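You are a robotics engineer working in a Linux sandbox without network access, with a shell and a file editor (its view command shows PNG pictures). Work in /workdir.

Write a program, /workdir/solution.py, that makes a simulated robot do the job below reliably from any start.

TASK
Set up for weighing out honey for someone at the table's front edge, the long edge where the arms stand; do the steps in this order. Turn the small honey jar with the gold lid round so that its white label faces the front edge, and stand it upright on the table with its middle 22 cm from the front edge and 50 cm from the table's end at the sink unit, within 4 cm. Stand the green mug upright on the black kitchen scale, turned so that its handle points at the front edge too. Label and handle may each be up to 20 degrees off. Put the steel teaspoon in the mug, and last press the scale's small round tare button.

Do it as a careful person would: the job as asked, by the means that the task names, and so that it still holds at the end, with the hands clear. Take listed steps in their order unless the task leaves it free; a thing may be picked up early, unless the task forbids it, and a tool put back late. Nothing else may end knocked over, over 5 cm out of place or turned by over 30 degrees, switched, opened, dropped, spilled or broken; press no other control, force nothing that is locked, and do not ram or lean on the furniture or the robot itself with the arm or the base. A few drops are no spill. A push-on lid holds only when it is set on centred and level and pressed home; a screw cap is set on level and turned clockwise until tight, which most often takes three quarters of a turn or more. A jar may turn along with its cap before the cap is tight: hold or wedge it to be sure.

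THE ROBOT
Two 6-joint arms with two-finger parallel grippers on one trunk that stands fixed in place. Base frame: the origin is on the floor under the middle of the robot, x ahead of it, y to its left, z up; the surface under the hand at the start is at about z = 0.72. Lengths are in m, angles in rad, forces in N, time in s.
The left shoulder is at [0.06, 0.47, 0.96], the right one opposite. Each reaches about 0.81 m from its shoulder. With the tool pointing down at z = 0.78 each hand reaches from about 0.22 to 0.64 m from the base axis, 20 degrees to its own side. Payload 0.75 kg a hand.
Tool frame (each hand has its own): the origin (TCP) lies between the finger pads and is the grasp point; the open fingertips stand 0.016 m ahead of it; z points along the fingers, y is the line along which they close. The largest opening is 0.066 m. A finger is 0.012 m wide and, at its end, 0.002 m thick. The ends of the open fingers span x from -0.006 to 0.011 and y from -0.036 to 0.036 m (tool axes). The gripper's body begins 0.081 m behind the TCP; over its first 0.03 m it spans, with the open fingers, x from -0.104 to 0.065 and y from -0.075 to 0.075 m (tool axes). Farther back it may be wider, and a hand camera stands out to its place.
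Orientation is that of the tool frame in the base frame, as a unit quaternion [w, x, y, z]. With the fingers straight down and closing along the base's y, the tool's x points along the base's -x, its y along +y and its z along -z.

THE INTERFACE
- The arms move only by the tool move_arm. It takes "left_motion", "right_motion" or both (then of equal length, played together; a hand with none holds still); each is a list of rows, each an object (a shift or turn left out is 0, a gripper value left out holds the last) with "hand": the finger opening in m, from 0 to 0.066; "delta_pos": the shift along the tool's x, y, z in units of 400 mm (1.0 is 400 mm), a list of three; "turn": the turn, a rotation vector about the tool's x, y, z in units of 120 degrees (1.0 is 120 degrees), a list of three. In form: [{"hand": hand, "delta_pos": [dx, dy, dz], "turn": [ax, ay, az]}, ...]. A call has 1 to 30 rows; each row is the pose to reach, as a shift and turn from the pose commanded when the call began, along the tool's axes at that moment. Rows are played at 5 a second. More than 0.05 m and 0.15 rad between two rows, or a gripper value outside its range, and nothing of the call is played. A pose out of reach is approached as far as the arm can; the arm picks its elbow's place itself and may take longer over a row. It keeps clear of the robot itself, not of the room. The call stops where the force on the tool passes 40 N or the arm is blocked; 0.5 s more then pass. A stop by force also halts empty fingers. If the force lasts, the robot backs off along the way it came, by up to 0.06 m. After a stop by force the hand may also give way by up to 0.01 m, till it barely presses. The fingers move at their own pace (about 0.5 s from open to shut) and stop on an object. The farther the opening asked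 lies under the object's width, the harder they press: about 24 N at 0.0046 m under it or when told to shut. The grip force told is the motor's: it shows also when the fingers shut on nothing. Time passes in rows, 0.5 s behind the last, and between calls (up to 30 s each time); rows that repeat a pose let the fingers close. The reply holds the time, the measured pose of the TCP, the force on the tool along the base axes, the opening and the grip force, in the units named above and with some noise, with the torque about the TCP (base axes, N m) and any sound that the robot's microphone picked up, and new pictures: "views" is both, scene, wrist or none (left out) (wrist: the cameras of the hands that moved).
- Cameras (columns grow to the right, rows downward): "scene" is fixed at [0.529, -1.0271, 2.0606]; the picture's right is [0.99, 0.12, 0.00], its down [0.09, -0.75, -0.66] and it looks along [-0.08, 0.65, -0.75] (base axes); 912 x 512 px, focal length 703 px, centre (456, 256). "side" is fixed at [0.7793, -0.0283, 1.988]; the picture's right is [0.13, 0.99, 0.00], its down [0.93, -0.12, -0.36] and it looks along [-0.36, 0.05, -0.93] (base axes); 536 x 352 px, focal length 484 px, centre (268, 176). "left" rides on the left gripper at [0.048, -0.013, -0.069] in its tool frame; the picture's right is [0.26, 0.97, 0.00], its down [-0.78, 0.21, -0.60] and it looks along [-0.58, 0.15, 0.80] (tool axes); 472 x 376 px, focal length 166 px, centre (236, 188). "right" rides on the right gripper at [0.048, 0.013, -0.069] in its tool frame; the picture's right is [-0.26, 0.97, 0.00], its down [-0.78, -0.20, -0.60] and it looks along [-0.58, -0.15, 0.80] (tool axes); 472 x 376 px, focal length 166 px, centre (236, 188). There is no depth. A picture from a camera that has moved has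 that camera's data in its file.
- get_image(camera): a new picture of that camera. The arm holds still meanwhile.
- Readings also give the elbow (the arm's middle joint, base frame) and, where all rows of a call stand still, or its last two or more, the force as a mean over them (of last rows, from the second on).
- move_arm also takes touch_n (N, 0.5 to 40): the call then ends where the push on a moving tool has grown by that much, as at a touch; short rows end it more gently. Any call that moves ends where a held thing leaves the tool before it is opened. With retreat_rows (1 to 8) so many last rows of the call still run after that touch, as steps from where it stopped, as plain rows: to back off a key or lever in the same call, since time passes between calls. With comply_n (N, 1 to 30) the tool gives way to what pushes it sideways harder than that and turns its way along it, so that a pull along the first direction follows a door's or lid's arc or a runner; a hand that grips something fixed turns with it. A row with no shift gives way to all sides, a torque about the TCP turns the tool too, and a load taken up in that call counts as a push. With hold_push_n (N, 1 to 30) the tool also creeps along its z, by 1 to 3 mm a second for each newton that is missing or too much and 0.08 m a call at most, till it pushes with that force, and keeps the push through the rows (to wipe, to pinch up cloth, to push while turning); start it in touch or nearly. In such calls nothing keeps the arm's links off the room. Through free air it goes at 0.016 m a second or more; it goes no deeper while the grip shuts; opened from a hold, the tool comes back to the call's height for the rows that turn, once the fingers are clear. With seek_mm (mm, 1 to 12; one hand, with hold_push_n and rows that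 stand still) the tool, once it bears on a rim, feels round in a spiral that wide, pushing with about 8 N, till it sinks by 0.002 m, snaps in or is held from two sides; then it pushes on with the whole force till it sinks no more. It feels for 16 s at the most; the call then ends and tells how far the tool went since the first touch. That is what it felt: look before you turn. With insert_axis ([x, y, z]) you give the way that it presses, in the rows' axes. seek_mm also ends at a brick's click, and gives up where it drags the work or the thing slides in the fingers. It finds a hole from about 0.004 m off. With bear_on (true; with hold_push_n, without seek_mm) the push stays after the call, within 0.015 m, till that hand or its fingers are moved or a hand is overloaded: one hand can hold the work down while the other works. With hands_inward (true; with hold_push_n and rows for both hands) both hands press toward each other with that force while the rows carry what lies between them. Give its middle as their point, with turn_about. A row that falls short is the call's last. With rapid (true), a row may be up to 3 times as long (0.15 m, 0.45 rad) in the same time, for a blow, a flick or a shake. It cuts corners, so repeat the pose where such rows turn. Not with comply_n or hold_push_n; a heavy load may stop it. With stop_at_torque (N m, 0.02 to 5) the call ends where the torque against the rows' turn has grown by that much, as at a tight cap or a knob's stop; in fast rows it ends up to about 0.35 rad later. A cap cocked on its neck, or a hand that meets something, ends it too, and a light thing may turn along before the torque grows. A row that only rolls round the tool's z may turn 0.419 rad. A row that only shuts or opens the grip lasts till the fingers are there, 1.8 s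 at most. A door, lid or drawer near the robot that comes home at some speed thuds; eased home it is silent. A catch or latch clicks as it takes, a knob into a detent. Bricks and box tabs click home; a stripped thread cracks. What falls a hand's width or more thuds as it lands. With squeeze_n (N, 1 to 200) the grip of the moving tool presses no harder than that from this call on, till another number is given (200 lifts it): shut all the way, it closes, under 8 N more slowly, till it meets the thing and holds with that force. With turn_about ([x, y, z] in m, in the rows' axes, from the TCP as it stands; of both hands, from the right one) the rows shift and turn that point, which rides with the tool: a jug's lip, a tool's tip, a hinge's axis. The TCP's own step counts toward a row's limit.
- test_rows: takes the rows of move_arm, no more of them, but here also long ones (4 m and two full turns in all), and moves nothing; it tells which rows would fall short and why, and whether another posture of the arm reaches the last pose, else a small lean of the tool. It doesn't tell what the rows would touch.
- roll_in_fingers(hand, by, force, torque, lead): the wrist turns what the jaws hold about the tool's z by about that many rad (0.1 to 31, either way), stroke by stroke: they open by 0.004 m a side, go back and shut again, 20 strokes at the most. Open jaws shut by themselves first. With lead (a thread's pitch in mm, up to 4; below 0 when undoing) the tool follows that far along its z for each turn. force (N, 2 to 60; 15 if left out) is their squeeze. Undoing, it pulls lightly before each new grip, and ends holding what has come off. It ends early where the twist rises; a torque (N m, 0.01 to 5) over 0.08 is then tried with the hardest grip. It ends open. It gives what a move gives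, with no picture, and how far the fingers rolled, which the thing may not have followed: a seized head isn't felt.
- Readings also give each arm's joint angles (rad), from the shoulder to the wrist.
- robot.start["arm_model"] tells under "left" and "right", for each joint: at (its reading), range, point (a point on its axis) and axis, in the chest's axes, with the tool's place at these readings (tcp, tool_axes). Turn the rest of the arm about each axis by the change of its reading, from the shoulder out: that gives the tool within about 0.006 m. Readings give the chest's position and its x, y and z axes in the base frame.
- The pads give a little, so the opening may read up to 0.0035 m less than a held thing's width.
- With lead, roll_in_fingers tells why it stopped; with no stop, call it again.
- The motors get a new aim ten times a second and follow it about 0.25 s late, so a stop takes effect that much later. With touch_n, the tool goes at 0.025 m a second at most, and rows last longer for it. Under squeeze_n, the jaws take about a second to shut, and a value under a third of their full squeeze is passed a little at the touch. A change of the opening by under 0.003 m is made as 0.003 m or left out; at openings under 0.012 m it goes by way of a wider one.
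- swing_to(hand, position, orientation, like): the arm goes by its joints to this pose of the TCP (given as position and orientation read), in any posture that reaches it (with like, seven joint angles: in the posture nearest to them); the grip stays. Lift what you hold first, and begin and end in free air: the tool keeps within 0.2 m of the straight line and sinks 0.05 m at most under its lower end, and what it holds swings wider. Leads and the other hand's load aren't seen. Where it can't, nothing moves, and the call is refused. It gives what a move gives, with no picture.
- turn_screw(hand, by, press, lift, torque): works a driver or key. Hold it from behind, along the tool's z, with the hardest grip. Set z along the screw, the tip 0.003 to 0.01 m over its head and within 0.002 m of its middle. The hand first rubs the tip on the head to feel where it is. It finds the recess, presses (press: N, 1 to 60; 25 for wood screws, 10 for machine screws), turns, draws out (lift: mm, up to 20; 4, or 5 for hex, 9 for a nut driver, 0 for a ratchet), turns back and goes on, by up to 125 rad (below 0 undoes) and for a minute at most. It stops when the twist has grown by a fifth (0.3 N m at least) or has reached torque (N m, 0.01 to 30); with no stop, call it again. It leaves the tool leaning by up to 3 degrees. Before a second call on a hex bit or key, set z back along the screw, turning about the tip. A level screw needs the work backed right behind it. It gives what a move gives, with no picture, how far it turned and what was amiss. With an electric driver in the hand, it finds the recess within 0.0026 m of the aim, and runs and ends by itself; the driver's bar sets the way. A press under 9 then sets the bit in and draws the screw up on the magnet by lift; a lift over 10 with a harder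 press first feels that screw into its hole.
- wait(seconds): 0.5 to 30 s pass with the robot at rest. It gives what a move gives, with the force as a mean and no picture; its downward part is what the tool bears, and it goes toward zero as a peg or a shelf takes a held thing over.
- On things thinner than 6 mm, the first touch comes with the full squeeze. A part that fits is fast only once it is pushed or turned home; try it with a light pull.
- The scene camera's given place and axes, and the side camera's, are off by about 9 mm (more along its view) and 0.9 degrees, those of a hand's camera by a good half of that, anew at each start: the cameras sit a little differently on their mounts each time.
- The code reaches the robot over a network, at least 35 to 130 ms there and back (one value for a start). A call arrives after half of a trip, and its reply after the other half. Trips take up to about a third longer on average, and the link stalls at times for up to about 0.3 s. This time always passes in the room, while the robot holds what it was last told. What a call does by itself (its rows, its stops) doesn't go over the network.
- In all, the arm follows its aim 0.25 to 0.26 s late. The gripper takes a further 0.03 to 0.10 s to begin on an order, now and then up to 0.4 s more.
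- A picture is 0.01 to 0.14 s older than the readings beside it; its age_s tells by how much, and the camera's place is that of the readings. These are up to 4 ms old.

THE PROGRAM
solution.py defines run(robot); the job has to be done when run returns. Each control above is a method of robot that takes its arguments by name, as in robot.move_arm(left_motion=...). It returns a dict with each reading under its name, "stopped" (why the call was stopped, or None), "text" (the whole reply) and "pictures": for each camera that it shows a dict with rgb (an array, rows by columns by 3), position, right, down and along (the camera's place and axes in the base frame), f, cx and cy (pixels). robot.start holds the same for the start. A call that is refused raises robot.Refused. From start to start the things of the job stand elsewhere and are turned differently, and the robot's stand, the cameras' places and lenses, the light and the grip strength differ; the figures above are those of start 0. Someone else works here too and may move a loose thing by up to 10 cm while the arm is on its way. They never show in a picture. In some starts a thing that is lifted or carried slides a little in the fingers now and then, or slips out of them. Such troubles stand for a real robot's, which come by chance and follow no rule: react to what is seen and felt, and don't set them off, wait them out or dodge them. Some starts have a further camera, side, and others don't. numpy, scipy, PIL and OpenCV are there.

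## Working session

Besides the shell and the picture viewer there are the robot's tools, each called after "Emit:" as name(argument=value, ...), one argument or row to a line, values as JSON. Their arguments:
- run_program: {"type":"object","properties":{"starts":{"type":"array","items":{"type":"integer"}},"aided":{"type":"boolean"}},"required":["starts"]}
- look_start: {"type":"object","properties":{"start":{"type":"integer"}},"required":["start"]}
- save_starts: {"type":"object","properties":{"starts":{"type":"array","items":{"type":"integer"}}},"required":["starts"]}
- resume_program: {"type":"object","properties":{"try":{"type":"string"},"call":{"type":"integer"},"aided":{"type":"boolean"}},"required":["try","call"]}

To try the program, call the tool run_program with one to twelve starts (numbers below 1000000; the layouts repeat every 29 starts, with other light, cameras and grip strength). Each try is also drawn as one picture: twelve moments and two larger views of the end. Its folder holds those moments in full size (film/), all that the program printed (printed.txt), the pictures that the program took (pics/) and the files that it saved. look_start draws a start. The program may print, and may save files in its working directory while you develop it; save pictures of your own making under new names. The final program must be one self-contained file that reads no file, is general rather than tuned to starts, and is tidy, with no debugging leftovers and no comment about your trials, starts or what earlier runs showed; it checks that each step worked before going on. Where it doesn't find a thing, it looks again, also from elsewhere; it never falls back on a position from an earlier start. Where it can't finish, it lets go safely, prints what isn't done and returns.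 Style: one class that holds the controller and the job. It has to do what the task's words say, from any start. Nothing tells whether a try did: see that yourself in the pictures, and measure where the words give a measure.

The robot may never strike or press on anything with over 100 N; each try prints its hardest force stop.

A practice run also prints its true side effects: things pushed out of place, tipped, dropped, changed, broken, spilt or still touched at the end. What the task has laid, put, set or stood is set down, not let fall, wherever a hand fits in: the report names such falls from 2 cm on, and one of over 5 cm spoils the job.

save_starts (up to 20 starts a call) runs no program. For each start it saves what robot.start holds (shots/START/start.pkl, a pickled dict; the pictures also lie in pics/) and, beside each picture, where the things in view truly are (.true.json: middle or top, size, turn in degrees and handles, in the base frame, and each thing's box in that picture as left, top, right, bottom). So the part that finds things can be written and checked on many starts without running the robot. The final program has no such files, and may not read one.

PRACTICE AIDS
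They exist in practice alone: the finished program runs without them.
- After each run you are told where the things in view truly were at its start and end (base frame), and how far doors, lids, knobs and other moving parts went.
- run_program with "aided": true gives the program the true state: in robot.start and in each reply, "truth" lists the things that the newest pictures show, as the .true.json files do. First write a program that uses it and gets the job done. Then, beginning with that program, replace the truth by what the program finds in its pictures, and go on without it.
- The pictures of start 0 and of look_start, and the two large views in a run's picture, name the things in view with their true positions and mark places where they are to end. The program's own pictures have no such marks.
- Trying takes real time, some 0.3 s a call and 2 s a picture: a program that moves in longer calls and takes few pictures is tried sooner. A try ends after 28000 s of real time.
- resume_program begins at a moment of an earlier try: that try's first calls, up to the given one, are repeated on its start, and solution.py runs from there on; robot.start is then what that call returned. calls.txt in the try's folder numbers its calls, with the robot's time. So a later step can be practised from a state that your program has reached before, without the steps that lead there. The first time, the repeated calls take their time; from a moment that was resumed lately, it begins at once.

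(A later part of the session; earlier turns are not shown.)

Emit:
run_program(
  starts=[0,8,3],
  aided=true,
)

```text
start 0: the program ran to its end; ended at 453 s after 219 calls; force stops 0; side effects: none; picture: runs/013_start0/film.png
truly, at the start (base frame, m): honey jar middle [0.585, 0.06, 0.768], turned -52.0 degrees; pale worktable top top [0.578, 0.36, 0.72], turned -90.0 degrees; mug middle [0.489, -0.249, 0.767], turned -18.0 degrees; kitchen scale pan top [0.418, -0.05, 0.738], turned -90.0 degrees; teaspoon middle [0.367, 0.281, 0.727], turned 44.0 degrees; kitchen scale tare button middle [0.314, -0.105, 0.739], slid to -0.0 (shut 0.0, open 0.002); kitchen scale middle [0.4, -0.05, 0.729], turned -90.0 degrees; lid middle [0.585, 0.06, 0.812], turned -52.0 degrees; tear strip middle [0.671, -0.151, 0.725], turned -90.0 degrees; kettle switch middle [0.522, 0.498, 0.937], turned to 0.0 degrees (shut 0.0, open 14.0)
truly, at the end (base frame, m): honey jar middle [0.427, 0.13, 0.768], turned -89.0 degrees; pale worktable top top [0.578, 0.36, 0.72], turned -90.0 degrees; mug middle [0.402, -0.05, 0.785], turned 176.0 degrees; kitchen scale pan top [0.418, -0.05, 0.738], turned -90.0 degrees; teaspoon middle [0.435, -0.06, 0.806], turned 152.0 degrees; kitchen scale tare button middle [0.314, -0.105, 0.739], slid to -0.0 (shut 0.0, open 0.002); kettle switch middle [0.522, 0.498, 0.937], turned to 0.0 degrees (shut 0.0, open 14.0); sponge middle [0.45, -0.72, 0.926]; kettle lid middle [0.609, 0.559, 0.926], turned to -0.0 degrees (shut 0.0, open 78.0); electric kettle middle [0.58, 0.539, 0.829], turned -145.0 degrees; lid middle [0.427, 0.13, 0.812], turned -89.0 degrees
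truly, parts that move: kitchen scale tare button slides from 0 (shut) to 2 (open) mm: -0 at the start, -0 to 2 on the way, -0 at the end; kettle switch turns from 0 (shut) to 14 (open) degrees: 0 at the start, 0 to 0 on the way, 0 at the end; kettle lid turns from 0 (shut) to 78 (open) degrees: -0 at the start, -0 to -0 on the way, -0 at the end; top left sink unit drawer slides from 0 (shut) to 475 (open) mm: 0 at the start, 0 to 0 on the way, 0 at the end
Trying again: the spoon is not where it was

start 8: the program ran to its end; ended at 355 s after 184 calls; force stops 0; side effects: none; picture: runs/013_start8/film.png
truly, at the start (base frame, m): honey jar middle [0.572, 0.023, 0.768], turned 139.0 degrees; pale worktable top top [0.578, 0.36, 0.72], turned -90.0 degrees; mug middle [0.477, -0.307, 0.767], turned 112.0 degrees; kitchen scale pan top [0.418, -0.05, 0.738], turned -90.0 degrees; teaspoon middle [0.317, 0.3, 0.727], turned 167.0 degrees; kitchen scale tare button middle [0.314, -0.105, 0.739], slid to -0.0 (shut 0.0, open 0.002); lid middle [0.572, 0.023, 0.812], turned 139.0 degrees; kitchen scale middle [0.4, -0.05, 0.729], turned -90.0 degrees; tear strip middle [0.672, -0.25, 0.725], turned -90.0 degrees; tear strip middle [0.671, -0.15, 0.725], turned -90.0 degrees; drink sachet middle [0.713, -0.25, 0.725], turned -90.0 degrees; drink sachet middle [0.712, -0.15, 0.725], turned -90.0 degrees
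truly, at the end (base frame, m): honey jar middle [0.426, 0.129, 0.768], turned -85.0 degrees; pale worktable top top [0.578, 0.36, 0.72], turned -90.0 degrees; mug middle [0.401, -0.046, 0.785], turned 176.0 degrees; kitchen scale pan top [0.418, -0.05, 0.738], turned -90.0 degrees; teaspoon middle [0.418, 0.201, 0.727], turned 3.0 degrees; kitchen scale tare button middle [0.314, -0.105, 0.739], slid to -0.0 (shut 0.0, open 0.002); lid middle [0.426, 0.129, 0.812], turned -85.0 degrees; kettle switch middle [0.522, 0.498, 0.937], turned to 0.0 degrees (shut 0.0, open 14.0); sponge middle [0.45, -0.72, 0.926]; kitchen scale middle [0.4, -0.05, 0.729], turned -90.0 degrees; electric kettle middle [0.58, 0.539, 0.829], turned -145.0 degrees; kettle lid middle [0.609, 0.559, 0.926], turned to -0.0 degrees (shut 0.0, open 78.0); kettle base middle [0.68, 0.22, 0.732], turned -90.0 degrees
truly, parts that move: kitchen scale tare button slides from 0 (shut) to 2 (open) mm: -0 at the start, -0 to -0 on the way, -0 at the end; top left sink unit drawer slides from 0 (shut) to 475 (open) mm: 0 at the start, 0 to 0 on the way, 0 at the end; kettle switch turns from 0 (shut) to 14 (open) degrees: 0 at the start, 0 to 0 on the way, 0 at the end; kettle lid turns from 0 (shut) to 78 (open) degrees: -0 at the start, -0 to -0 on the way, -0 at the end; second left sink unit drawer slides from 0 (shut) to 475 (open) mm: 0 at the start, 0 to 0 on the way, 0 at the end
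Trying again: stopped in row 16 (left hand): the held thing left the tool; the commanded pose is now the measured one
n.py", line 1176, in put
    self.make(self.plan(name))
              ~~~~~~~~~^^^^^^
  File "solution.py", line 1254, in g
    try: r=f(*a,**k)
           ~^^^^^^^^
  File "solution.py", line 1051, in plan
    raise Trouble(f"no way to move the {name}")
<run_path>.Trouble: no way to move the spoon

start 3: the program ran to its end; ended at 444 s after 221 calls; force stops 0; side effects: none; picture: runs/013_start3/film.png
truly, at the start (base frame, m): honey jar middle [0.571, 0.091, 0.768], turned 152.0 degrees; pale worktable top top [0.628, 0.31, 0.72], turned -90.0 degrees; mug middle [0.532, -0.367, 0.767], turned -142.0 degrees; kitchen scale pan top [0.468, -0.1, 0.738], turned -90.0 degrees; teaspoon middle [0.466, 0.258, 0.727], turned -6.0 degrees; kitchen scale tare button middle [0.364, -0.155, 0.739], slid to -0.0 (shut 0.0, open 0.002); lid middle [0.571, 0.091, 0.812], turned 152.0 degrees; kitchen scale middle [0.45, -0.1, 0.729], turned -90.0 degrees
truly, at the end (base frame, m): honey jar middle [0.478, 0.078, 0.768], turned -88.0 degrees; pale worktable top top [0.628, 0.31, 0.72], turned -90.0 degrees; mug middle [0.451, -0.093, 0.785], turned 178.0 degrees; kitchen scale pan top [0.468, -0.1, 0.738], turned -90.0 degrees; teaspoon middle [0.466, 0.258, 0.727], turned -6.0 degrees; kitchen scale tare button middle [0.364, -0.155, 0.739], slid to -0.0 (shut 0.0, open 0.002); lid middle [0.478, 0.078, 0.812], turned -88.0 degrees; kettle switch middle [0.572, 0.448, 0.937], turned to 0.0 degrees (shut 0.0, open 14.0); kettle base middle [0.73, 0.17, 0.732], turned -90.0 degrees; electric kettle middle [0.63, 0.489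, 0.829], turned -145.0 degrees; kettle lid middle [0.659, 0.509, 0.926], turned to -0.0 degrees (shut 0.0, open 78.0); kitchen scale middle [0.45, -0.1, 0.729], turned -90.0 degrees; sponge middle [0.5, -0.77, 0.926]
truly, parts that move: kitchen scale tare button slides from 0 (shut) to 2 (open) mm: -0 at the start, -0 to -0 on the way, -0 at the end; kettle switch turns from 0 (shut) to 14 (open) degrees: 0 at the start, 0 to 0 on the way, 0 at the end; kettle lid turns from 0 (shut) to 78 (open) degrees: -0 at the start, -0 to -0 on the way, -0 at the end; top left sink unit drawer slides from 0 (shut) to 475 (open) mm: 0 at the start, 0 to 0 on the way, 0 at the end; second left sink unit drawer slides from 0 (shut) to 475 (open) mm: 0 at the start, 0 to 0 on the way, 0 at the end
Trying again: out of reach
Trying again: out of reach
Trying again: out of reach
Trying again: out of reach
Trying again: out of reach
Trying again: out of reach
tion.py", line 1213, in do
    self.put(name)
    ~~~~~~~~^^^^^^
  File "solution.py", line 1254, in g
    try: r=f(*a,**k)
           ~^^^^^^^^
  File "solution.py", line 1181, in put
    raise Trouble(f"the {name} does not get to its place")
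<run_path>.Trouble: the spoon does not get to its place
```

```bash
cd /workdir && wc -l src/*.py && cat src/a_head.py src/b_geometry.py
```

```text
   66 src/a_head.py
  138 src/b_geometry.py
  194 src/c_views.py
  179 src/d_find.py
  138 src/e_plan.py
  500 src/f_control.py
 1215 total
"""Set up for weighing out honey: jar, mug on the scale, spoon in the mug, tare.

Lengths are in m and angles in rad, in the base frame. The arms' readings are degrees off, so
the program first calibrates both arms and all cameras on the grain of the table. Each thing
is then moved in a loop of look, plan, grip, set down and look again.
"""
from itertools import combinations, product
from types import SimpleNamespace as Record

import cv2
import numpy as np
from scipy.ndimage import map_coordinates
from scipy.optimize import least_squares
from scipy.spatial.transform import Rotation

TABLE = 0.72
HANDS = ("left", "right")
X, Y, UP = LIGHT, BLUE, GREEN = np.eye(3)
DEG = np.pi / 180

# The things, each in its own axes: z up from its foot, x toward the label, the handle or the spoon's tip.
JAR_RADIUS, JAR_HEIGHT, LABEL_HALF = 0.035, 0.099, 98 * DEG
MUG_RADIUS, MUG_HEIGHT, MUG_FLOOR = 0.039, 0.095, 0.01
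MUG_HANDLE = np.array([[48, 0, 81], [56, 0, 80], [64, 0, 74], [69, 0, 64], [69, 0, 52], [64, 0, 40], [56, 0, 30]]) / 1000
SPOON_HANDLE = np.array([[x, 0, z] for x, z in zip(np.linspace(-0.113, -0.033, 9),
                                                   np.array([2, 2, 2.5, 4, 6, 8, 10, 12, 13]) / 1000)])
KETTLE_HANDLE = np.array([[105, 0, 195], [118, 0, 188], [130, 0, 175], [142, 0, 140], [140, 0, 100]]) / 1000
SPOON_TIP, SPOON_GRIP = np.array([0.022, 0, 0.009]), -0.086
SCALE_HALF, SCALE_TOP = np.array([0.11, 0.085, 0]), 0.018
PAN, BUTTON = np.array([0.018, 0, SCALE_TOP]), np.array([-0.086, -0.055, 0.021])
DISPLAY, DISPLAY_HALF = np.array([-0.0865, 0, 0.0185]), np.array([0.0124, 0.0306, 0])

# The gripper in tool axes. For a finger, y counts outward from its pad.
OPEN = 0.066
TIP = np.array([0.004, 0.0, 0.0165])
FINGER_EDGE = np.array([[0.0142, 0.0162, -0.0135], [0.009, 0.0002, 0.0165],
                        [-0.0014, 0.0002, 0.0165], [-0.0156, 0.0041, -0.0235]])
FINGER_HULL = np.vstack([FINGER_EDGE, [[0.018, 0.034, -0.035], [0.02, 0.04, -0.06], [0.02, 0.005, -0.06],
                                       [-0.031, 0.006, -0.066], [-0.045, 0.008, -0.1], [-0.045, 0.045, -0.1]]])
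# Slices of a finger (z, least and greatest x and y), and balls (x, y, z, radius) that cover the gripper's body.
FINGER_SLICES = [(0.0165, -0.002, 0.009, 0, 0.002), (0.001, -0.007, 0.012, 0.002, 0.01), (-0.014, -0.012, 0.014, 0.003, 0.017),
                 (-0.035, -0.02, 0.018, 0.005, 0.034), (-0.06, -0.03, 0.02, 0.005, 0.04)]
BODY = np.array([(x, y, -0.093, 0.016) for x in (-0.018, 0.018) for y in (-0.06, -0.02, 0.02, 0.06)]
                + [(x, y, z, 0.012) for x in (-0.094, -0.06) for y in (-0.012, 0.012) for z in (-0.087, -0.11)]
                + [(0.053, y, z, 0.014) for y in (-0.02, 0.02) for z in (-0.072, -0.1)]
                + [(0, 0, z, 0.04) for z in (-0.135, -0.17, -0.21)])

# How far each joint trails its command, going backward and forward: close in, per m of reach, and per kg m of load.
LAG = np.array([[-4, -5, -12, -4, -7, -5], [4, 2, 6, 4, 1, 5]]) / 1000
LAG_BY_REACH = np.array([[0, -80, 0, 0, 0, 0], [0, -18, 0, 0, 0, 0]]) / 1000
LAG_BY_LOAD = np.array([[0, -103, -80, 0, 0, 0], [0, -39, -25, 0, 0, 0]]) / 1000
MOST_EFFORT = 1.34  # kg m that the shoulder can raise, with the arm's own weight

# Where the left hand looks from at first (x, y, z, yaw, tilt); the right one mirrors it.
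SURVEY = [(0.33, 0.33, 1.04, -0.1, 0.0), (0.46, 0.30, 1.02, -1.3, 0.1), (0.44, 0.17, 1.0, -2.3, -0.1),
          (0.50, 0.11, 0.99, -1.0, 0.35), (0.32, 0.05, 1.0, -0.4, 0.0), (0.43, 0.16, 0.98, 0.8, -0.15),
          (0.43, 0.22, 0.98, 0.1, -0.3)]

# For each thing: its mass, the opening to reach for it, the least and greatest width in the grip, and how far the hand stands back.
HANDLING = {"jar": Record(mass=0.5, opening=OPEN, widths=(0.05, 0.064), back=0.045),
            "mug": Record(mass=0.3, opening=0.04, widths=(0.002, 0.012), back=0.06),
            "spoon": Record(mass=0.02, opening=0.035, widths=(0.002, 0.014), back=0.05)}
LIFT = 0.02
INSERT = 0.11
JAR_GOAL = np.array([0.22, 0.5, 0])
CONVINCING = {"table": 0.25, "scale": 0.45, "panel": 0.4, "kettle": 0.25, "kettle base": 0.2, "jar": 0.25, "mug": 0.17, "spoon": 0.3}


# ---------------------------------------------------------------- geometry and kinematics

def wrap(angle):
    return (angle + np.pi) % (2 * np.pi) - np.pi


def heading(angle):
    """Level unit vectors in the given directions."""
    return np.stack([np.cos(angle), np.sin(angle), np.zeros(np.shape(angle))], -1)


def bearing(vector):
    return np.arctan2(vector[..., 1], vector[..., 0])


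def length(vector):
    return np.linalg.norm(vector, axis=-1)


def about(axis, angle):
    """Rotation matrices about the x (0), y (1) or z (2) axis."""
    i, j = (axis + 1) % 3, (axis + 2) % 3
    turn = np.zeros(np.shape(angle) + (3, 3))
    turn[..., axis, axis] = 1
    turn[..., i, i] = turn[..., j, j] = np.cos(angle)
    turn[..., j, i] = np.sin(angle)
    turn[..., i, j] = -np.sin(angle)
    return turn


def pose(axes=np.eye(3), origin=np.zeros(3)):
    result = np.zeros(np.broadcast_shapes(np.shape(axes)[:-2], np.shape(origin)[:-1]) + (4, 4))
    result[..., :3, :3], result[..., :3, 3], result[..., 3, 3] = axes, origin, 1
    return result


def nudge(numbers):
    """The pose made of a rotation vector and a shift."""
    return pose(Rotation.from_rotvec(numbers[:3]).as_matrix(), numbers[3:6])


def shifted(frame, by):
    return pose(frame[..., :3, :3], frame[..., :3, 3] + by)


def carry(frame, points):
    """Points given in a frame (or in each of many), in the base frame."""
    return np.asarray(points) @ np.swapaxes(frame[..., :3, :3], -1, -2) + frame[..., None, :3, 3]


def rotation_vector(frame):
    return Rotation.from_matrix(frame[..., :3, :3]).as_rotvec()


def tool_pose(tips, yaw, tilt):
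    """Fingertips at `tips`, closing level; the hand camera looks toward yaw, and they lean that way by tilt."""
    axes = about(2, yaw) @ about(1, np.pi - tilt)
    return pose(axes, tips - axes @ TIP)


def make_arm(start, side):
    model = start["arm_model"][side]
    shoulder, elbow, wrist = np.array(model["point"])[[1, 3, 5]]
    upper, limits = elbow - shoulder, np.array(model["range"])[[0, 1, 3, 4, 5, 6]]
    limits[2, 0], limits[4, 0] = 0.5, 0.15  # clear of the stretched elbow and the straight wrist
    return Record(side=side, sign=1 if side == "left" else -1, shoulder=shoulder + start["chest position"],
                  links=(length(upper), length(wrist - elbow), length(model["tcp"] - wrist)), limits=limits,
                  rise=np.arcsin(upper[2] / length(upper)) + model["at"][1],
                  error=np.zeros(15), fingers=np.zeros(3), trim=np.zeros((2, 6)), load=0.0, opening=OPEN, command=None, adrift=True)


def forward(arm, joints):
    """Tool poses at these joint angles, with the elbow's and the wrist's places."""
    q = np.moveaxis(joints, -1, 0)
    upper = about(2, q[0]) @ about(1, q[1] - arm.rise)
    fore = about(2, q[0]) @ about(1, q[1] + q[2] - np.pi / 2)
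    axes = fore @ about(0, q[3]) @ about(1, q[4]) @ about(0, q[5]) @ about(1, np.pi / 2)
    elbow = arm.shoulder + arm.links[0] * upper[..., 0]
    wrist = elbow + arm.links[1] * fore[..., 0]
    return pose(axes, wrist + arm.links[2] * axes[..., 2]), elbow, wrist


def inverse(arm, tool):
    """Joint angles for tool poses. Out of reach the elbow comes out straight, beyond its limit."""
    upper, fore, hand = arm.links
    wrist = tool[..., :3, 3] - hand * tool[..., :3, 2] - arm.shoulder
    out, span, yaw = length(wrist[..., :2]), length(wrist), bearing(wrist)
    rise = np.arctan2(wrist[..., 2], out) + np.arccos(
        np.clip((upper ** 2 + span ** 2 - fore ** 2) / (2 * upper * span), -1, 1))
    slope = np.arctan2(wrist[..., 2] - upper * np.sin(rise), out - upper * np.cos(rise))
    rest = about(1, slope) @ about(2, -yaw) @ tool[..., :3, :3] @ about(1, -np.pi / 2)
    return np.stack([yaw, arm.rise - rise, np.pi / 2 - slope - arm.rise + rise,
                     np.arctan2(rest[..., 1, 0], -rest[..., 2, 0]), np.arccos(np.clip(rest[..., 0, 0], -1, 1)),
                     np.arctan2(rest[..., 0, 1], rest[..., 0, 2])], -1)


def true_pose(arm, joints):
    """Where the tool truly is at these readings, after the calibration."""
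    return shifted(forward(arm, joints + arm.error[:6])[0], arm.error[6:9]) @ pose(origin=arm.fingers)


def joints_for(arm, tool):
    """The readings at which the tool truly has these poses."""
    return inverse(arm, shifted(tool @ pose(origin=-arm.fingers), -arm.error[6:9])) - arm.error[:6]


def slack(arm, joints):
    """How far the nearest joint is from its limit."""
    return np.minimum(joints - arm.limits[:, 0], arm.limits[:, 1] - joints).min(-1)


def friction(arm, joints, lead):
    """The command's lead over the joints that moves them backward (-1) or forward (1), or leaves them at rest (0)."""
    tool, elbow, wrist = forward(arm, joints)
    levers = np.zeros(6)
    levers[1:3] = length((tool[:3, 3] - [arm.shoulder, elbow])[:, :2])
    backward, onward = LAG + arm.trim + length((wrist - arm.shoulder)[:2]) * LAG_BY_REACH + arm.load * levers * LAG_BY_LOAD
    return (onward + backward) / 2 + lead * (onward - backward) / 2


def can_lift(arm, path, mass):
    """Whether the shoulder is strong enough wherever it has to rise, at the start of a path and along it."""
    tool, _, wrist = forward(arm, path)
    effort = 1.5 * length((wrist - arm.shoulder)[:, :2]) + (0.6 + mass) * length((tool[:, :3, 3] - arm.shoulder)[:, :2])
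    return effort[np.diff(path[:, 1], prepend=np.inf) < 0].max() < MOST_EFFORT


def on_fingers(points, opening):
    """Points of one finger, on both fingers."""
    return [(points + [0, opening / 2, 0]) * [1, side, 1] for side in (-1, 1)]


def eased(count):
    """Shares of the way from 0 to 1 that start and end gently."""
    share = np.linspace(0, 1, count + 1)[1:]
    return share - 0.6 * np.sin(2 * np.pi * share) / (2 * np.pi)
```

```bash
cd /workdir && cat src/c_views.py src/d_find.py
```

```text
# ---------------------------------------------------------------- pictures

def blur(image, sigma):
    return cv2.GaussianBlur(image, (0, 0), sigma)


def project(view, points, camera=None):
    """Pixels (column, row) of points; far outside the picture for points behind the camera."""
    camera = view.pose if camera is None else camera
    seen = (points - camera[:3, 3]) @ camera[:3, :3]
    return np.where(seen[..., 2:] > 1e-3, view.centre + view.f * seen[..., :2] / np.maximum(seen[..., 2:], 1e-3), -1e4)


def sample(image, pixels):
    """Values of a picture between its pixels; 0 outside."""
    if image.ndim == 3:
        return np.stack([sample(image[..., k], pixels) for k in range(image.shape[2])], -1)
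    return map_coordinates(image, [pixels[..., 1], pixels[..., 0]], order=1, mode="constant")


def level_grid(corner, shape, step, height):
    rows, columns = np.mgrid[:shape[0], :shape[1]]
    return np.stack([corner[0] + rows * step, corner[1] + columns * step, np.full(shape, height)], -1)


def remap(image, pixels):
    return cv2.remap(image, np.clip(pixels, -1e4, 1e4).astype(np.float32), None, cv2.INTER_LINEAR)


def camera_pose(view, error):
    """A camera's true pose. For a hand, error holds joint offsets, a shift of the arm and one of the mount."""
    if view.arm is None:
        return view.mount @ nudge(error)
    return shifted(forward(view.arm, view.joints + error[:6])[0], error[6:9]) @ view.mount @ nudge(error[9:])


def lens(view):
    """A hand camera's pose in the axes of the fingers."""
    return pose(origin=-view.arm.fingers) @ view.mount @ nudge(view.arm.error[9:])


def clear_of_fingers(view):
    clear = np.ones(view.rgb.shape[:2], np.uint8)
    if view.arm is not None:
        for hull in on_fingers(FINGER_HULL, view.opening):
            cv2.fillConvexPoly(clear, cv2.convexHull(np.int32(project(view, hull, lens(view)).round())), 0)
    return cv2.erode(clear, np.ones((5, 5), np.uint8), borderValue=0).astype(np.float32)


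def without(view, hull):
    """The view with everything blanked out that lies before or behind these points' hull."""
    clear, pixels = view.clear.copy(), project(view, hull)
    if np.abs(pixels).max() < 5000:
        cv2.fillConvexPoly(clear, cv2.convexHull(np.int32(pixels.round())), 0)
    return Record(**{**vars(view), "layers": np.dstack([view.layers[..., :3], clear])})


def wood_colour(views):
    """The table's colour in one camera: the commonest one among the yellowish points of its top."""
    points = level_grid((0.25, -0.25), (50, 70), 0.01, TABLE).reshape(-1, 3)
    colours = np.vstack([sample(view.rgb, project(view, points))[sample(view.clear, project(view, points)) > 0.5]
                         for view in views])
    yellow = colours[:, :2].min(1) - colours[:, 2]
    return np.median(colours[yellow > 0.5 * np.percentile(yellow, 90)], 0)


def add_colours(view, wood):
    """Colour measures that are 0 on the wood, whatever the camera's cast: light, blue and green."""
    colour = np.log((blur(view.rgb, 0.6) / wood + 0.06) / 1.06)
    view.light = colour.mean(2)
    view.blue = colour[..., 2] - colour[..., :2].mean(2)
    view.green = colour[..., 1] - colour[..., 0]
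    view.wood = np.float32((np.abs(blur(view.blue, 1) + 0.05) < 0.25) & (np.abs(blur(view.green, 1)) < 0.12)
                           & (view.light > -1.0))
    view.layers = np.dstack([view.light, view.blue, view.green, view.clear])


def strongest_edges(image, pixels, normals, reach):
    """Along each normal, the place where the picture rises most steeply, and by how much."""
    steps = np.arange(-reach - 1, reach + 1.01, 0.2)
    profile = sample(image, pixels[:, None] + steps[:, None] * normals[:, None])
    rise = profile[:, 10:] - profile[:, :-10]
    return pixels + steps[5:-5][rise.argmax(1)][:, None] * normals, rise.max(1)


# ---------------------------------------------------------------- calibration

def find_fingers(views):
    """Points on the fingers' outline, where one hand's pictures show them, and the outline's normals."""
    view = views[0]
    image = blur(np.percentile([each.rgb.mean(2) for each in views], 85, axis=0).astype(np.float32), 0.7)
    points, along = [], []
    for side, edge in zip((1, -1), on_fingers(FINGER_EDGE, view.opening)):
        for a, b, shares in zip(edge, edge[1:], (np.linspace(0, 0.9, 12), np.linspace(0.25, 0.75, 5),
                                                 np.linspace(0.1, 1, 14))):
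            points += [a + share * (b - a) for share in shares]
            along += [side * (b - a)] * len(shares)
    points, camera = np.array(points), lens(view)
    tangents = project(view, points + 0.01 * np.array(along), camera) - project(view, points, camera)
    normals = tangents[:, ::-1] * [1, -1] / length(tangents)[:, None]
    shifts = np.array(list(product(np.linspace(-0.012, 0.012, 17), np.linspace(-0.012, 0.012, 17),
                                   np.linspace(-0.022, 0.022, 23)))) @ camera[:3, :3].T
    pixels = project(view, points + shifts[:, None], camera)
    contrast = np.minimum(sample(image, pixels + 2 * normals) - sample(image, pixels - 2 * normals), 60)
    edges, rise = strongest_edges(image, pixels[contrast.sum(1).argmax()], normals, 4)
    return points[rise > 15], edges[rise > 15], normals[rise > 15]


def finger_misfit(view, outline, error, shift=0.0):
    points, edges, normals = outline
    return ((project(view, points + shift, view.mount @ nudge(error[9:])) - edges) * normals).sum(1)


def table_texture(view, step, only_wood):
    """The table top as this view shows it from above, without slow changes of light, and where that is valid."""
    grid = level_grid((0.15, -0.6), (int(0.85 / step), int(1.25 / step)), step, TABLE)
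    pixels, offset = project(view, grid), grid - view.pose[:3, 3]
    usable = view.clear * cv2.erode(view.wood, np.ones((3, 3), np.uint8)) if only_wood else view.clear
    valid = np.float32((remap(usable, pixels) > 0.95) & (length(offset) ** 2 / -offset[..., 2] / view.f < 0.012))
    image = remap(view.light if only_wood else view.light - view.blue, pixels) * valid
    fine, coarse = (blur(image, sigma) / (blur(valid, sigma) + 1e-6) for sigma in (1.1, 4))
    limit = 0.06 if only_wood else 0.15
    return Record(grid=grid, valid=valid, image=np.clip(fine - coarse, -limit, limit) * valid)


def match_textures(first, second, step, search, half=14):
    """Patches of one texture found in the other: both places on the table, and a 2 x 2 weight."""
    shared = cv2.blur(first.valid * second.valid, (2 * half + 1,) * 2) > 0.85
    wide, matches = half + search, []
    for i, j in product(*(range(wide, size - wide, 18 if step < 0.002 else 9) for size in shared.shape)):
        if not shared[i, j]:
            continue
        score = cv2.matchTemplate(second.image[i - wide:i + wide + 1, j - wide:j + wide + 1],
                                  first.image[i - half:i + half + 1, j - half:j + half + 1], cv2.TM_CCORR_NORMED)
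        peak = np.array(np.unravel_index(score.argmax(), score.shape))
        if score.max() < 0.55 or peak.min() == 0 or peak.max() == 2 * search:
            continue
        c = score[peak[0] - 1:peak[0] + 2, peak[1] - 1:peak[1] + 2]
        cross = (c[2, 0] + c[0, 2] - c[0, 0] - c[2, 2]) / 4
        curve = np.array([[2 * c[1, 1] - c[0, 1] - c[2, 1], cross], [cross, 2 * c[1, 1] - c[1, 0] - c[1, 2]]])
        sharpness, directions = np.linalg.eigh(curve)
        if sharpness[0] < 0.003:
            continue
        rest = np.linalg.solve(curve, [(c[2, 1] - c[0, 1]) / 2, (c[1, 2] - c[1, 0]) / 2])
        if np.abs(rest).max() < 1:
            weight = (directions * np.sqrt(sharpness / (1.02 - c[1, 1]))).T * 2 / step
            matches.append((first.grid[i, j], first.grid[i, j] + step * np.append(peak - search + rest, 0), weight))
    return matches


def on_table(cameras, rays):
    """Where rays, given in their cameras' axes, meet the table top."""
    rays = np.einsum("nij,nj->ni", cameras[:, :3, :3], rays)
    return cameras[:, :2, 3] + rays[:, :2] * ((TABLE - cameras[:, 2, 3]) / rays[:, 2])[:, None]


def adjust_cameras(views, errors, outlines, step, search, only_wood):
    """Change the cameras' errors till the views agree about the table. Gives each camera's count of good matches."""
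    textures = [table_texture(view, step, only_wood) for view in views]
    pairs, rays, weights = [], [], []
    for pair in combinations(range(len(views)), 2):
        for *places, weight in match_textures(textures[pair[0]], textures[pair[1]], step, search):
            pairs.append(pair)
            rays.append([(place - views[k].pose[:3, 3]) @ views[k].pose[:3, :3] for k, place in zip(pair, places)])
            weights.append(weight)
    if not pairs:
        return dict.fromkeys(errors, 0)
    pairs, rays, weights = np.array(pairs), np.array(rays), np.array(weights)
    mount = [0.6 * DEG] * 3 + [0.004, 0.004, 0.009]
    spread = np.concatenate([[0.3 * DEG] * 3 + [3 * DEG] * 3 + [0.007] * 3 + mount if name in HANDS
                             else 1.7 * np.array(mount) for name in errors])
    cuts = np.cumsum([len(error) for error in errors.values()])[:-1]
    sample_view = {view.name: view for view in views}

    def misfit(numbers):
        trial = dict(zip(errors, np.split(numbers * spread, cuts)))
        cameras = np.array([camera_pose(view, trial[view.name]) for view in views])
        apart = on_table(cameras[pairs[:, 0]], rays[:, 0]) - on_table(cameras[pairs[:, 1]], rays[:, 1])
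        fingers = [finger_misfit(sample_view[name], outline, trial[name]) for name, outline in outlines.items()]
        return np.concatenate([np.einsum("nij,nj->ni", weights, apart).ravel(), *fingers])

    numbers = np.concatenate(list(errors.values())) / spread
    for tolerance in np.geomspace(search, 1, 8):
        rest = misfit(numbers)
        slopes = np.array([misfit(numbers + 1e-4 * unit) - rest for unit in np.eye(len(numbers))]) / 1e-4
        trust = 0.1 / (1 + (rest / tolerance) ** 2) ** 2
        trust[2 * len(pairs):] *= 10
        numbers -= np.linalg.solve((slopes * trust) @ slopes.T + np.eye(len(numbers)), (slopes * trust) @ rest + numbers)
    for error, new in zip(errors.values(), np.split(numbers * spread, cuts)):
        error[:] = new
    good = pairs[length(misfit(numbers)[:2 * len(pairs)].reshape(-1, 2)) < 1]
    return {name: sum(views[k].name == name for k in good.ravel()) for name in errors}


# ---------------------------------------------------------------- finding things
# A shape is a table of probes. Each says: in this colour measure, this point of the thing stands out
# against these two others, for a camera on the side of this normal. `gap` sets how far apart they lie.
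# Each function gives the probes that hold however the thing is turned, and then all of them.

def probes(points, first, second, normals, measure):
    return np.stack(np.broadcast_arrays(points, first, second, normals, measure), -2).reshape(-1, 5, 3)


def edge(points, across, normals, measure):
    return probes(points - across, points + across, points + 1.5 * across, normals, measure)


def ridge(points, across, normals, measure):
    return probes(points, points + across, points - across, normals, measure)


def circle(count):
    return heading(np.linspace(0, 2 * np.pi, count, endpoint=False))


def outline(points, out, low, high, gap, measure):
    """The silhouette of an upright prism: its far upper and its near lower edge."""
    return np.vstack([edge(points + high * UP, gap * out, -out, measure),
                      edge(points + low * UP, gap * (out - UP), out, measure)])


def table_shape(gap):
    """From the corner of the front edge and the end at the sink unit."""
    along = np.linspace(0.02, 0.6, 12)[:, None]
    return (probes(0.02 * (X + Y), 0.02 * (Y - X), 0.02 * (X - Y), UP, -2 * BLUE),
            np.vstack([edge(1.4 * along * Y, -gap * X, UP, -3 * BLUE), edge(along * X, -gap * Y, UP, -3 * BLUE)]))


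def panel_shape(gap):
    """The scale's display and button, from the scale's middle."""
    sides = np.array([[x, y, 0] for x in (-1, 1) for y in (-0.8, 0, 0.8)] + [[x, y, 0] for x in (-0.5, 0.5) for y in (-1, 1)])
    button = edge(BUTTON + 0.003 * circle(4), (0.003 + gap) * circle(4), UP, 2 * LIGHT)
    return button, np.vstack([button, edge(DISPLAY + sides * DISPLAY_HALF, gap * np.trunc(sides), UP, 2 * LIGHT)])


def scale_shape(gap):
    sides = np.array([point for share in (-0.7, 0, 0.7) for sign in (-1, 1) for point in ([sign, share, 0], [share, sign, 0])])
    return (probes(0.065 * circle(12), 0.145 * circle(12), 0.15 * circle(12), UP, BLUE - LIGHT),
            np.vstack([outline(sides * SCALE_HALF, np.trunc(sides), 0.006, SCALE_TOP, gap, BLUE - LIGHT), panel_shape(gap)[1]]))


def kettle_shape(gap):
    lid = edge(0.062 * circle(16) + 0.2 * UP, (0.01 + gap) * circle(16), UP, BLUE - LIGHT)
    return lid, np.vstack([lid, ridge(KETTLE_HANDLE, (0.025 + gap) * Y, UP, BLUE - LIGHT)])


def kettle_base_shape(gap):
    return outline(0.085 * circle(16), circle(16), 0.004, 0.018, gap, BLUE - LIGHT), None


def jar_shape(gap):
    out = circle(32)
    return np.vstack([outline(0.029 * out, out, 0.086, 0.0965, gap, GREEN - 2 * BLUE),
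                      probes(0.033 * out + 0.071 * UP, 0.097 * UP, 0.04 * out, out, -3 * GREEN)[::2]]), None


def mug_shape(gap):
    out = circle(24)
    rim, far = 0.036 * out + MUG_HEIGHT * UP, (0.002 + 1.3 * gap) * out
    return np.vstack([probes(rim, rim + far, rim + 1.5 * far, UP, LIGHT + 2 * BLUE - GREEN),
                      ridge(rim, far, UP, 2 * LIGHT),
                      probes(MUG_RADIUS * out + 0.06 * UP, rim, -rim * [1, 1, -1], out, 3 * GREEN)]), None


def spoon_shape(gap):
    """From the middle of the bowl, with the handle toward -x."""
    out = circle(10)
    bowl = 0.01 * UP
    return (ridge(bowl, 0.027 * circle(8)[:4], UP, 2 * BLUE),
            np.vstack([ridge(SPOON_HANDLE, (0.005 + gap) * Y, UP, 3 * BLUE), edge(SPOON_HANDLE[0] - 0.005 * X, -2 * gap * X, UP, 3 * BLUE),
                       edge(bowl + out * [0.021, 0.0135, 0], 1.5 * gap * out, UP, 3 * BLUE)[out[:, 0] > -0.9]]))


# The shape of each thing, and the step of the search for it.
SHAPES = {"table": (table_shape, 0.012), "scale": (scale_shape, 0.012), "panel": (panel_shape, 0.004),
          "kettle": (kettle_shape, 0.012), "kettle base": (kettle_base_shape, 0.012),
          "jar": (jar_shape, 0.007), "mug": (mug_shape, 0.004), "spoon": (spoon_shape, 0.005)}


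def likeness(views, shape, frames):
    """How well the views show the shape at each pose (at most 1), and how much of it they could see."""
    points = np.float32(np.insert(shape[:, :3].reshape(-1, 3), 3, 1, axis=1))
    normals, measures = np.float32(shape[:, 3]), np.float32(shape[:, 4])
    total, seen = np.zeros((2, len(frames)))
    for view in views:
        lens_matrix = np.array([[view.f, 0, view.centre[0]], [0, view.f, view.centre[1]], [0, 0, 1]])
        eye = np.float32(np.einsum("ni,nij->nj", view.pose[:3, 3] - frames[:, :3, 3], frames[:, :3, :3]))
        matrices = np.float32(lens_matrix @ np.linalg.inv(view.pose)[:3] @ frames)
        for part in np.array_split(np.arange(len(frames)), len(frames) // 1000 + 1):
            u, v, depth = np.moveaxis(matrices[part], 1, 0) @ points.T
            depth = np.maximum(depth, 1e-4)
            values = cv2.remap(view.layers, u / depth, v / depth, cv2.INTER_LINEAR).reshape(len(part), -1, 3, 4)
            level = sum(values[..., k] * measures[:, k, None] for k in range(3))
            distance = length(eye[part])[:, None]
            facing = (eye[part] @ normals.T - (normals * points[::3, :3]).sum(1)) / distance
            weight = (values[..., 0, 3] * values[..., 1, 3] * values[..., 2, 3] * np.clip(4 * facing, 0, 1)
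                      * np.minimum(view.f / distance / 600, 1) ** 2)
            total[part] += (weight * np.tanh(level[..., 0] - np.maximum(level[..., 1], level[..., 2]))).mean(1)
            seen[part] += weight.mean(1)
    return total / (seen + 0.05 * len(views) ** 0.5), seen


def standing(places):
    """Upright poses from rows of x, y, z and yaw."""
    return pose(about(2, places[..., 3]), places[..., :3])


def spread(*ranges):
    """All combinations of the values, as rows."""
    return np.stack(np.meshgrid(*ranges, indexing="ij"), -1).reshape(-1, len(ranges))


def locate(views, name, near, span, floor):
    """Search the views for a thing within span of a place. floor gives the height on which it would stand."""
    make_shape, gap = SHAPES[name]
    core, whole = make_shape(gap)
    size = length(whole[:, 0, :2]).max() if whole is not None else np.inf
    places = spread(*(middle + np.arange(-half, half + gap, gap) for middle, half in zip(near, span)), [0], [0])
    places[:, 2] = floor(places)
    places = places[np.argsort(-likeness(views, core, standing(places))[0])[:150]]
    if whole is not None:
        places = (places[:, None] + spread([0], [0], [0], np.arange(-np.pi, np.pi, 1.3 * gap / size))).reshape(-1, 4)
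        places = places[np.argsort(-likeness(views, whole, standing(places))[0])]
    place, five = places[0], np.linspace(-1, 1, 5)
    for gap in np.geomspace(gap, 0.0012, 4).tolist() + [0.0012]:
        core, whole = make_shape(gap)
        places = place + spread(five, five, [0], five / size if whole is not None else [0]) * gap * 0.7
        scores, seen = likeness(views, core if whole is None else whole, standing(places))
        place = places[scores.argmax()]
    core, whole = make_shape(0.004)
    scores, seen = likeness(views, core if whole is None else whole, standing(place[None]))
    doubt = 0.0
    if name in ("jar", "mug"):
        place[3], doubt = (label_direction if name == "jar" else handle_direction)(views, place)
    return Record(place=place, score=scores[0], seen=seen[0], doubt=doubt)


def best_direction(out, fit, margin):
    """The middle of the directions that fit about best, and how far they stray from it."""
    good = bearing(out[fit > fit.max() - margin])
    middle = bearing(heading(good).sum(0))
    return middle, np.abs(wrap(good - middle)).max()


def label_direction(views, place):
    """Where the middle of the jar's label faces, and the doubt about it."""
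    out = circle(120)
    wall = place[:3] + JAR_RADIUS * out + np.array([0.03, 0.04, 0.05])[:, None, None] * UP
    white, seen = np.zeros((2, len(out)))
    for view in views:
        eye = view.pose[:3, 3] - wall
        values = remap(view.layers, project(view, wall))
        weight = (values[..., 3] * np.clip(3 * (eye * out).sum(-1) / length(eye) - 0.7, 0, 1)
                  * np.minimum(view.f / length(eye) / 600, 1) ** 2)
        white += (weight * np.tanh(5 * (values[..., :3] @ (BLUE + GREEN + 0.3 * LIGHT) - 0.25))).mean(0)
        seen += weight.mean(0)
    return best_direction(out, np.where(out @ out.T > np.cos(LABEL_HALF), 1, -1) @ (white / (seen + 0.1)), 2)


def handle_direction(views, place):
    """Where the mug's handle points, judged beside the mug's body only, and the doubt about it."""
    body = place[:3] + np.vstack([MUG_RADIUS * circle(16) + z * UP for z in (0, MUG_HEIGHT)])
    out = circle(180)
    handles = carry(pose(about(2, bearing(out)), place[:3]), MUG_HANDLE)
    green, seen = np.zeros((2, len(out)))
    for view in views:
        values = remap(without(view, body).layers, project(view, handles))
        weight = values[..., 3] * min(view.f / length(view.pose[:3, 3] - place[:3]) / 600, 1) ** 2
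        green += (weight * np.tanh(8 * (values[..., :3] @ GREEN - 0.25))).mean(1)
        seen += weight.mean(1)
    return best_direction(out, green / (seen + 0.05), 0.35)
```

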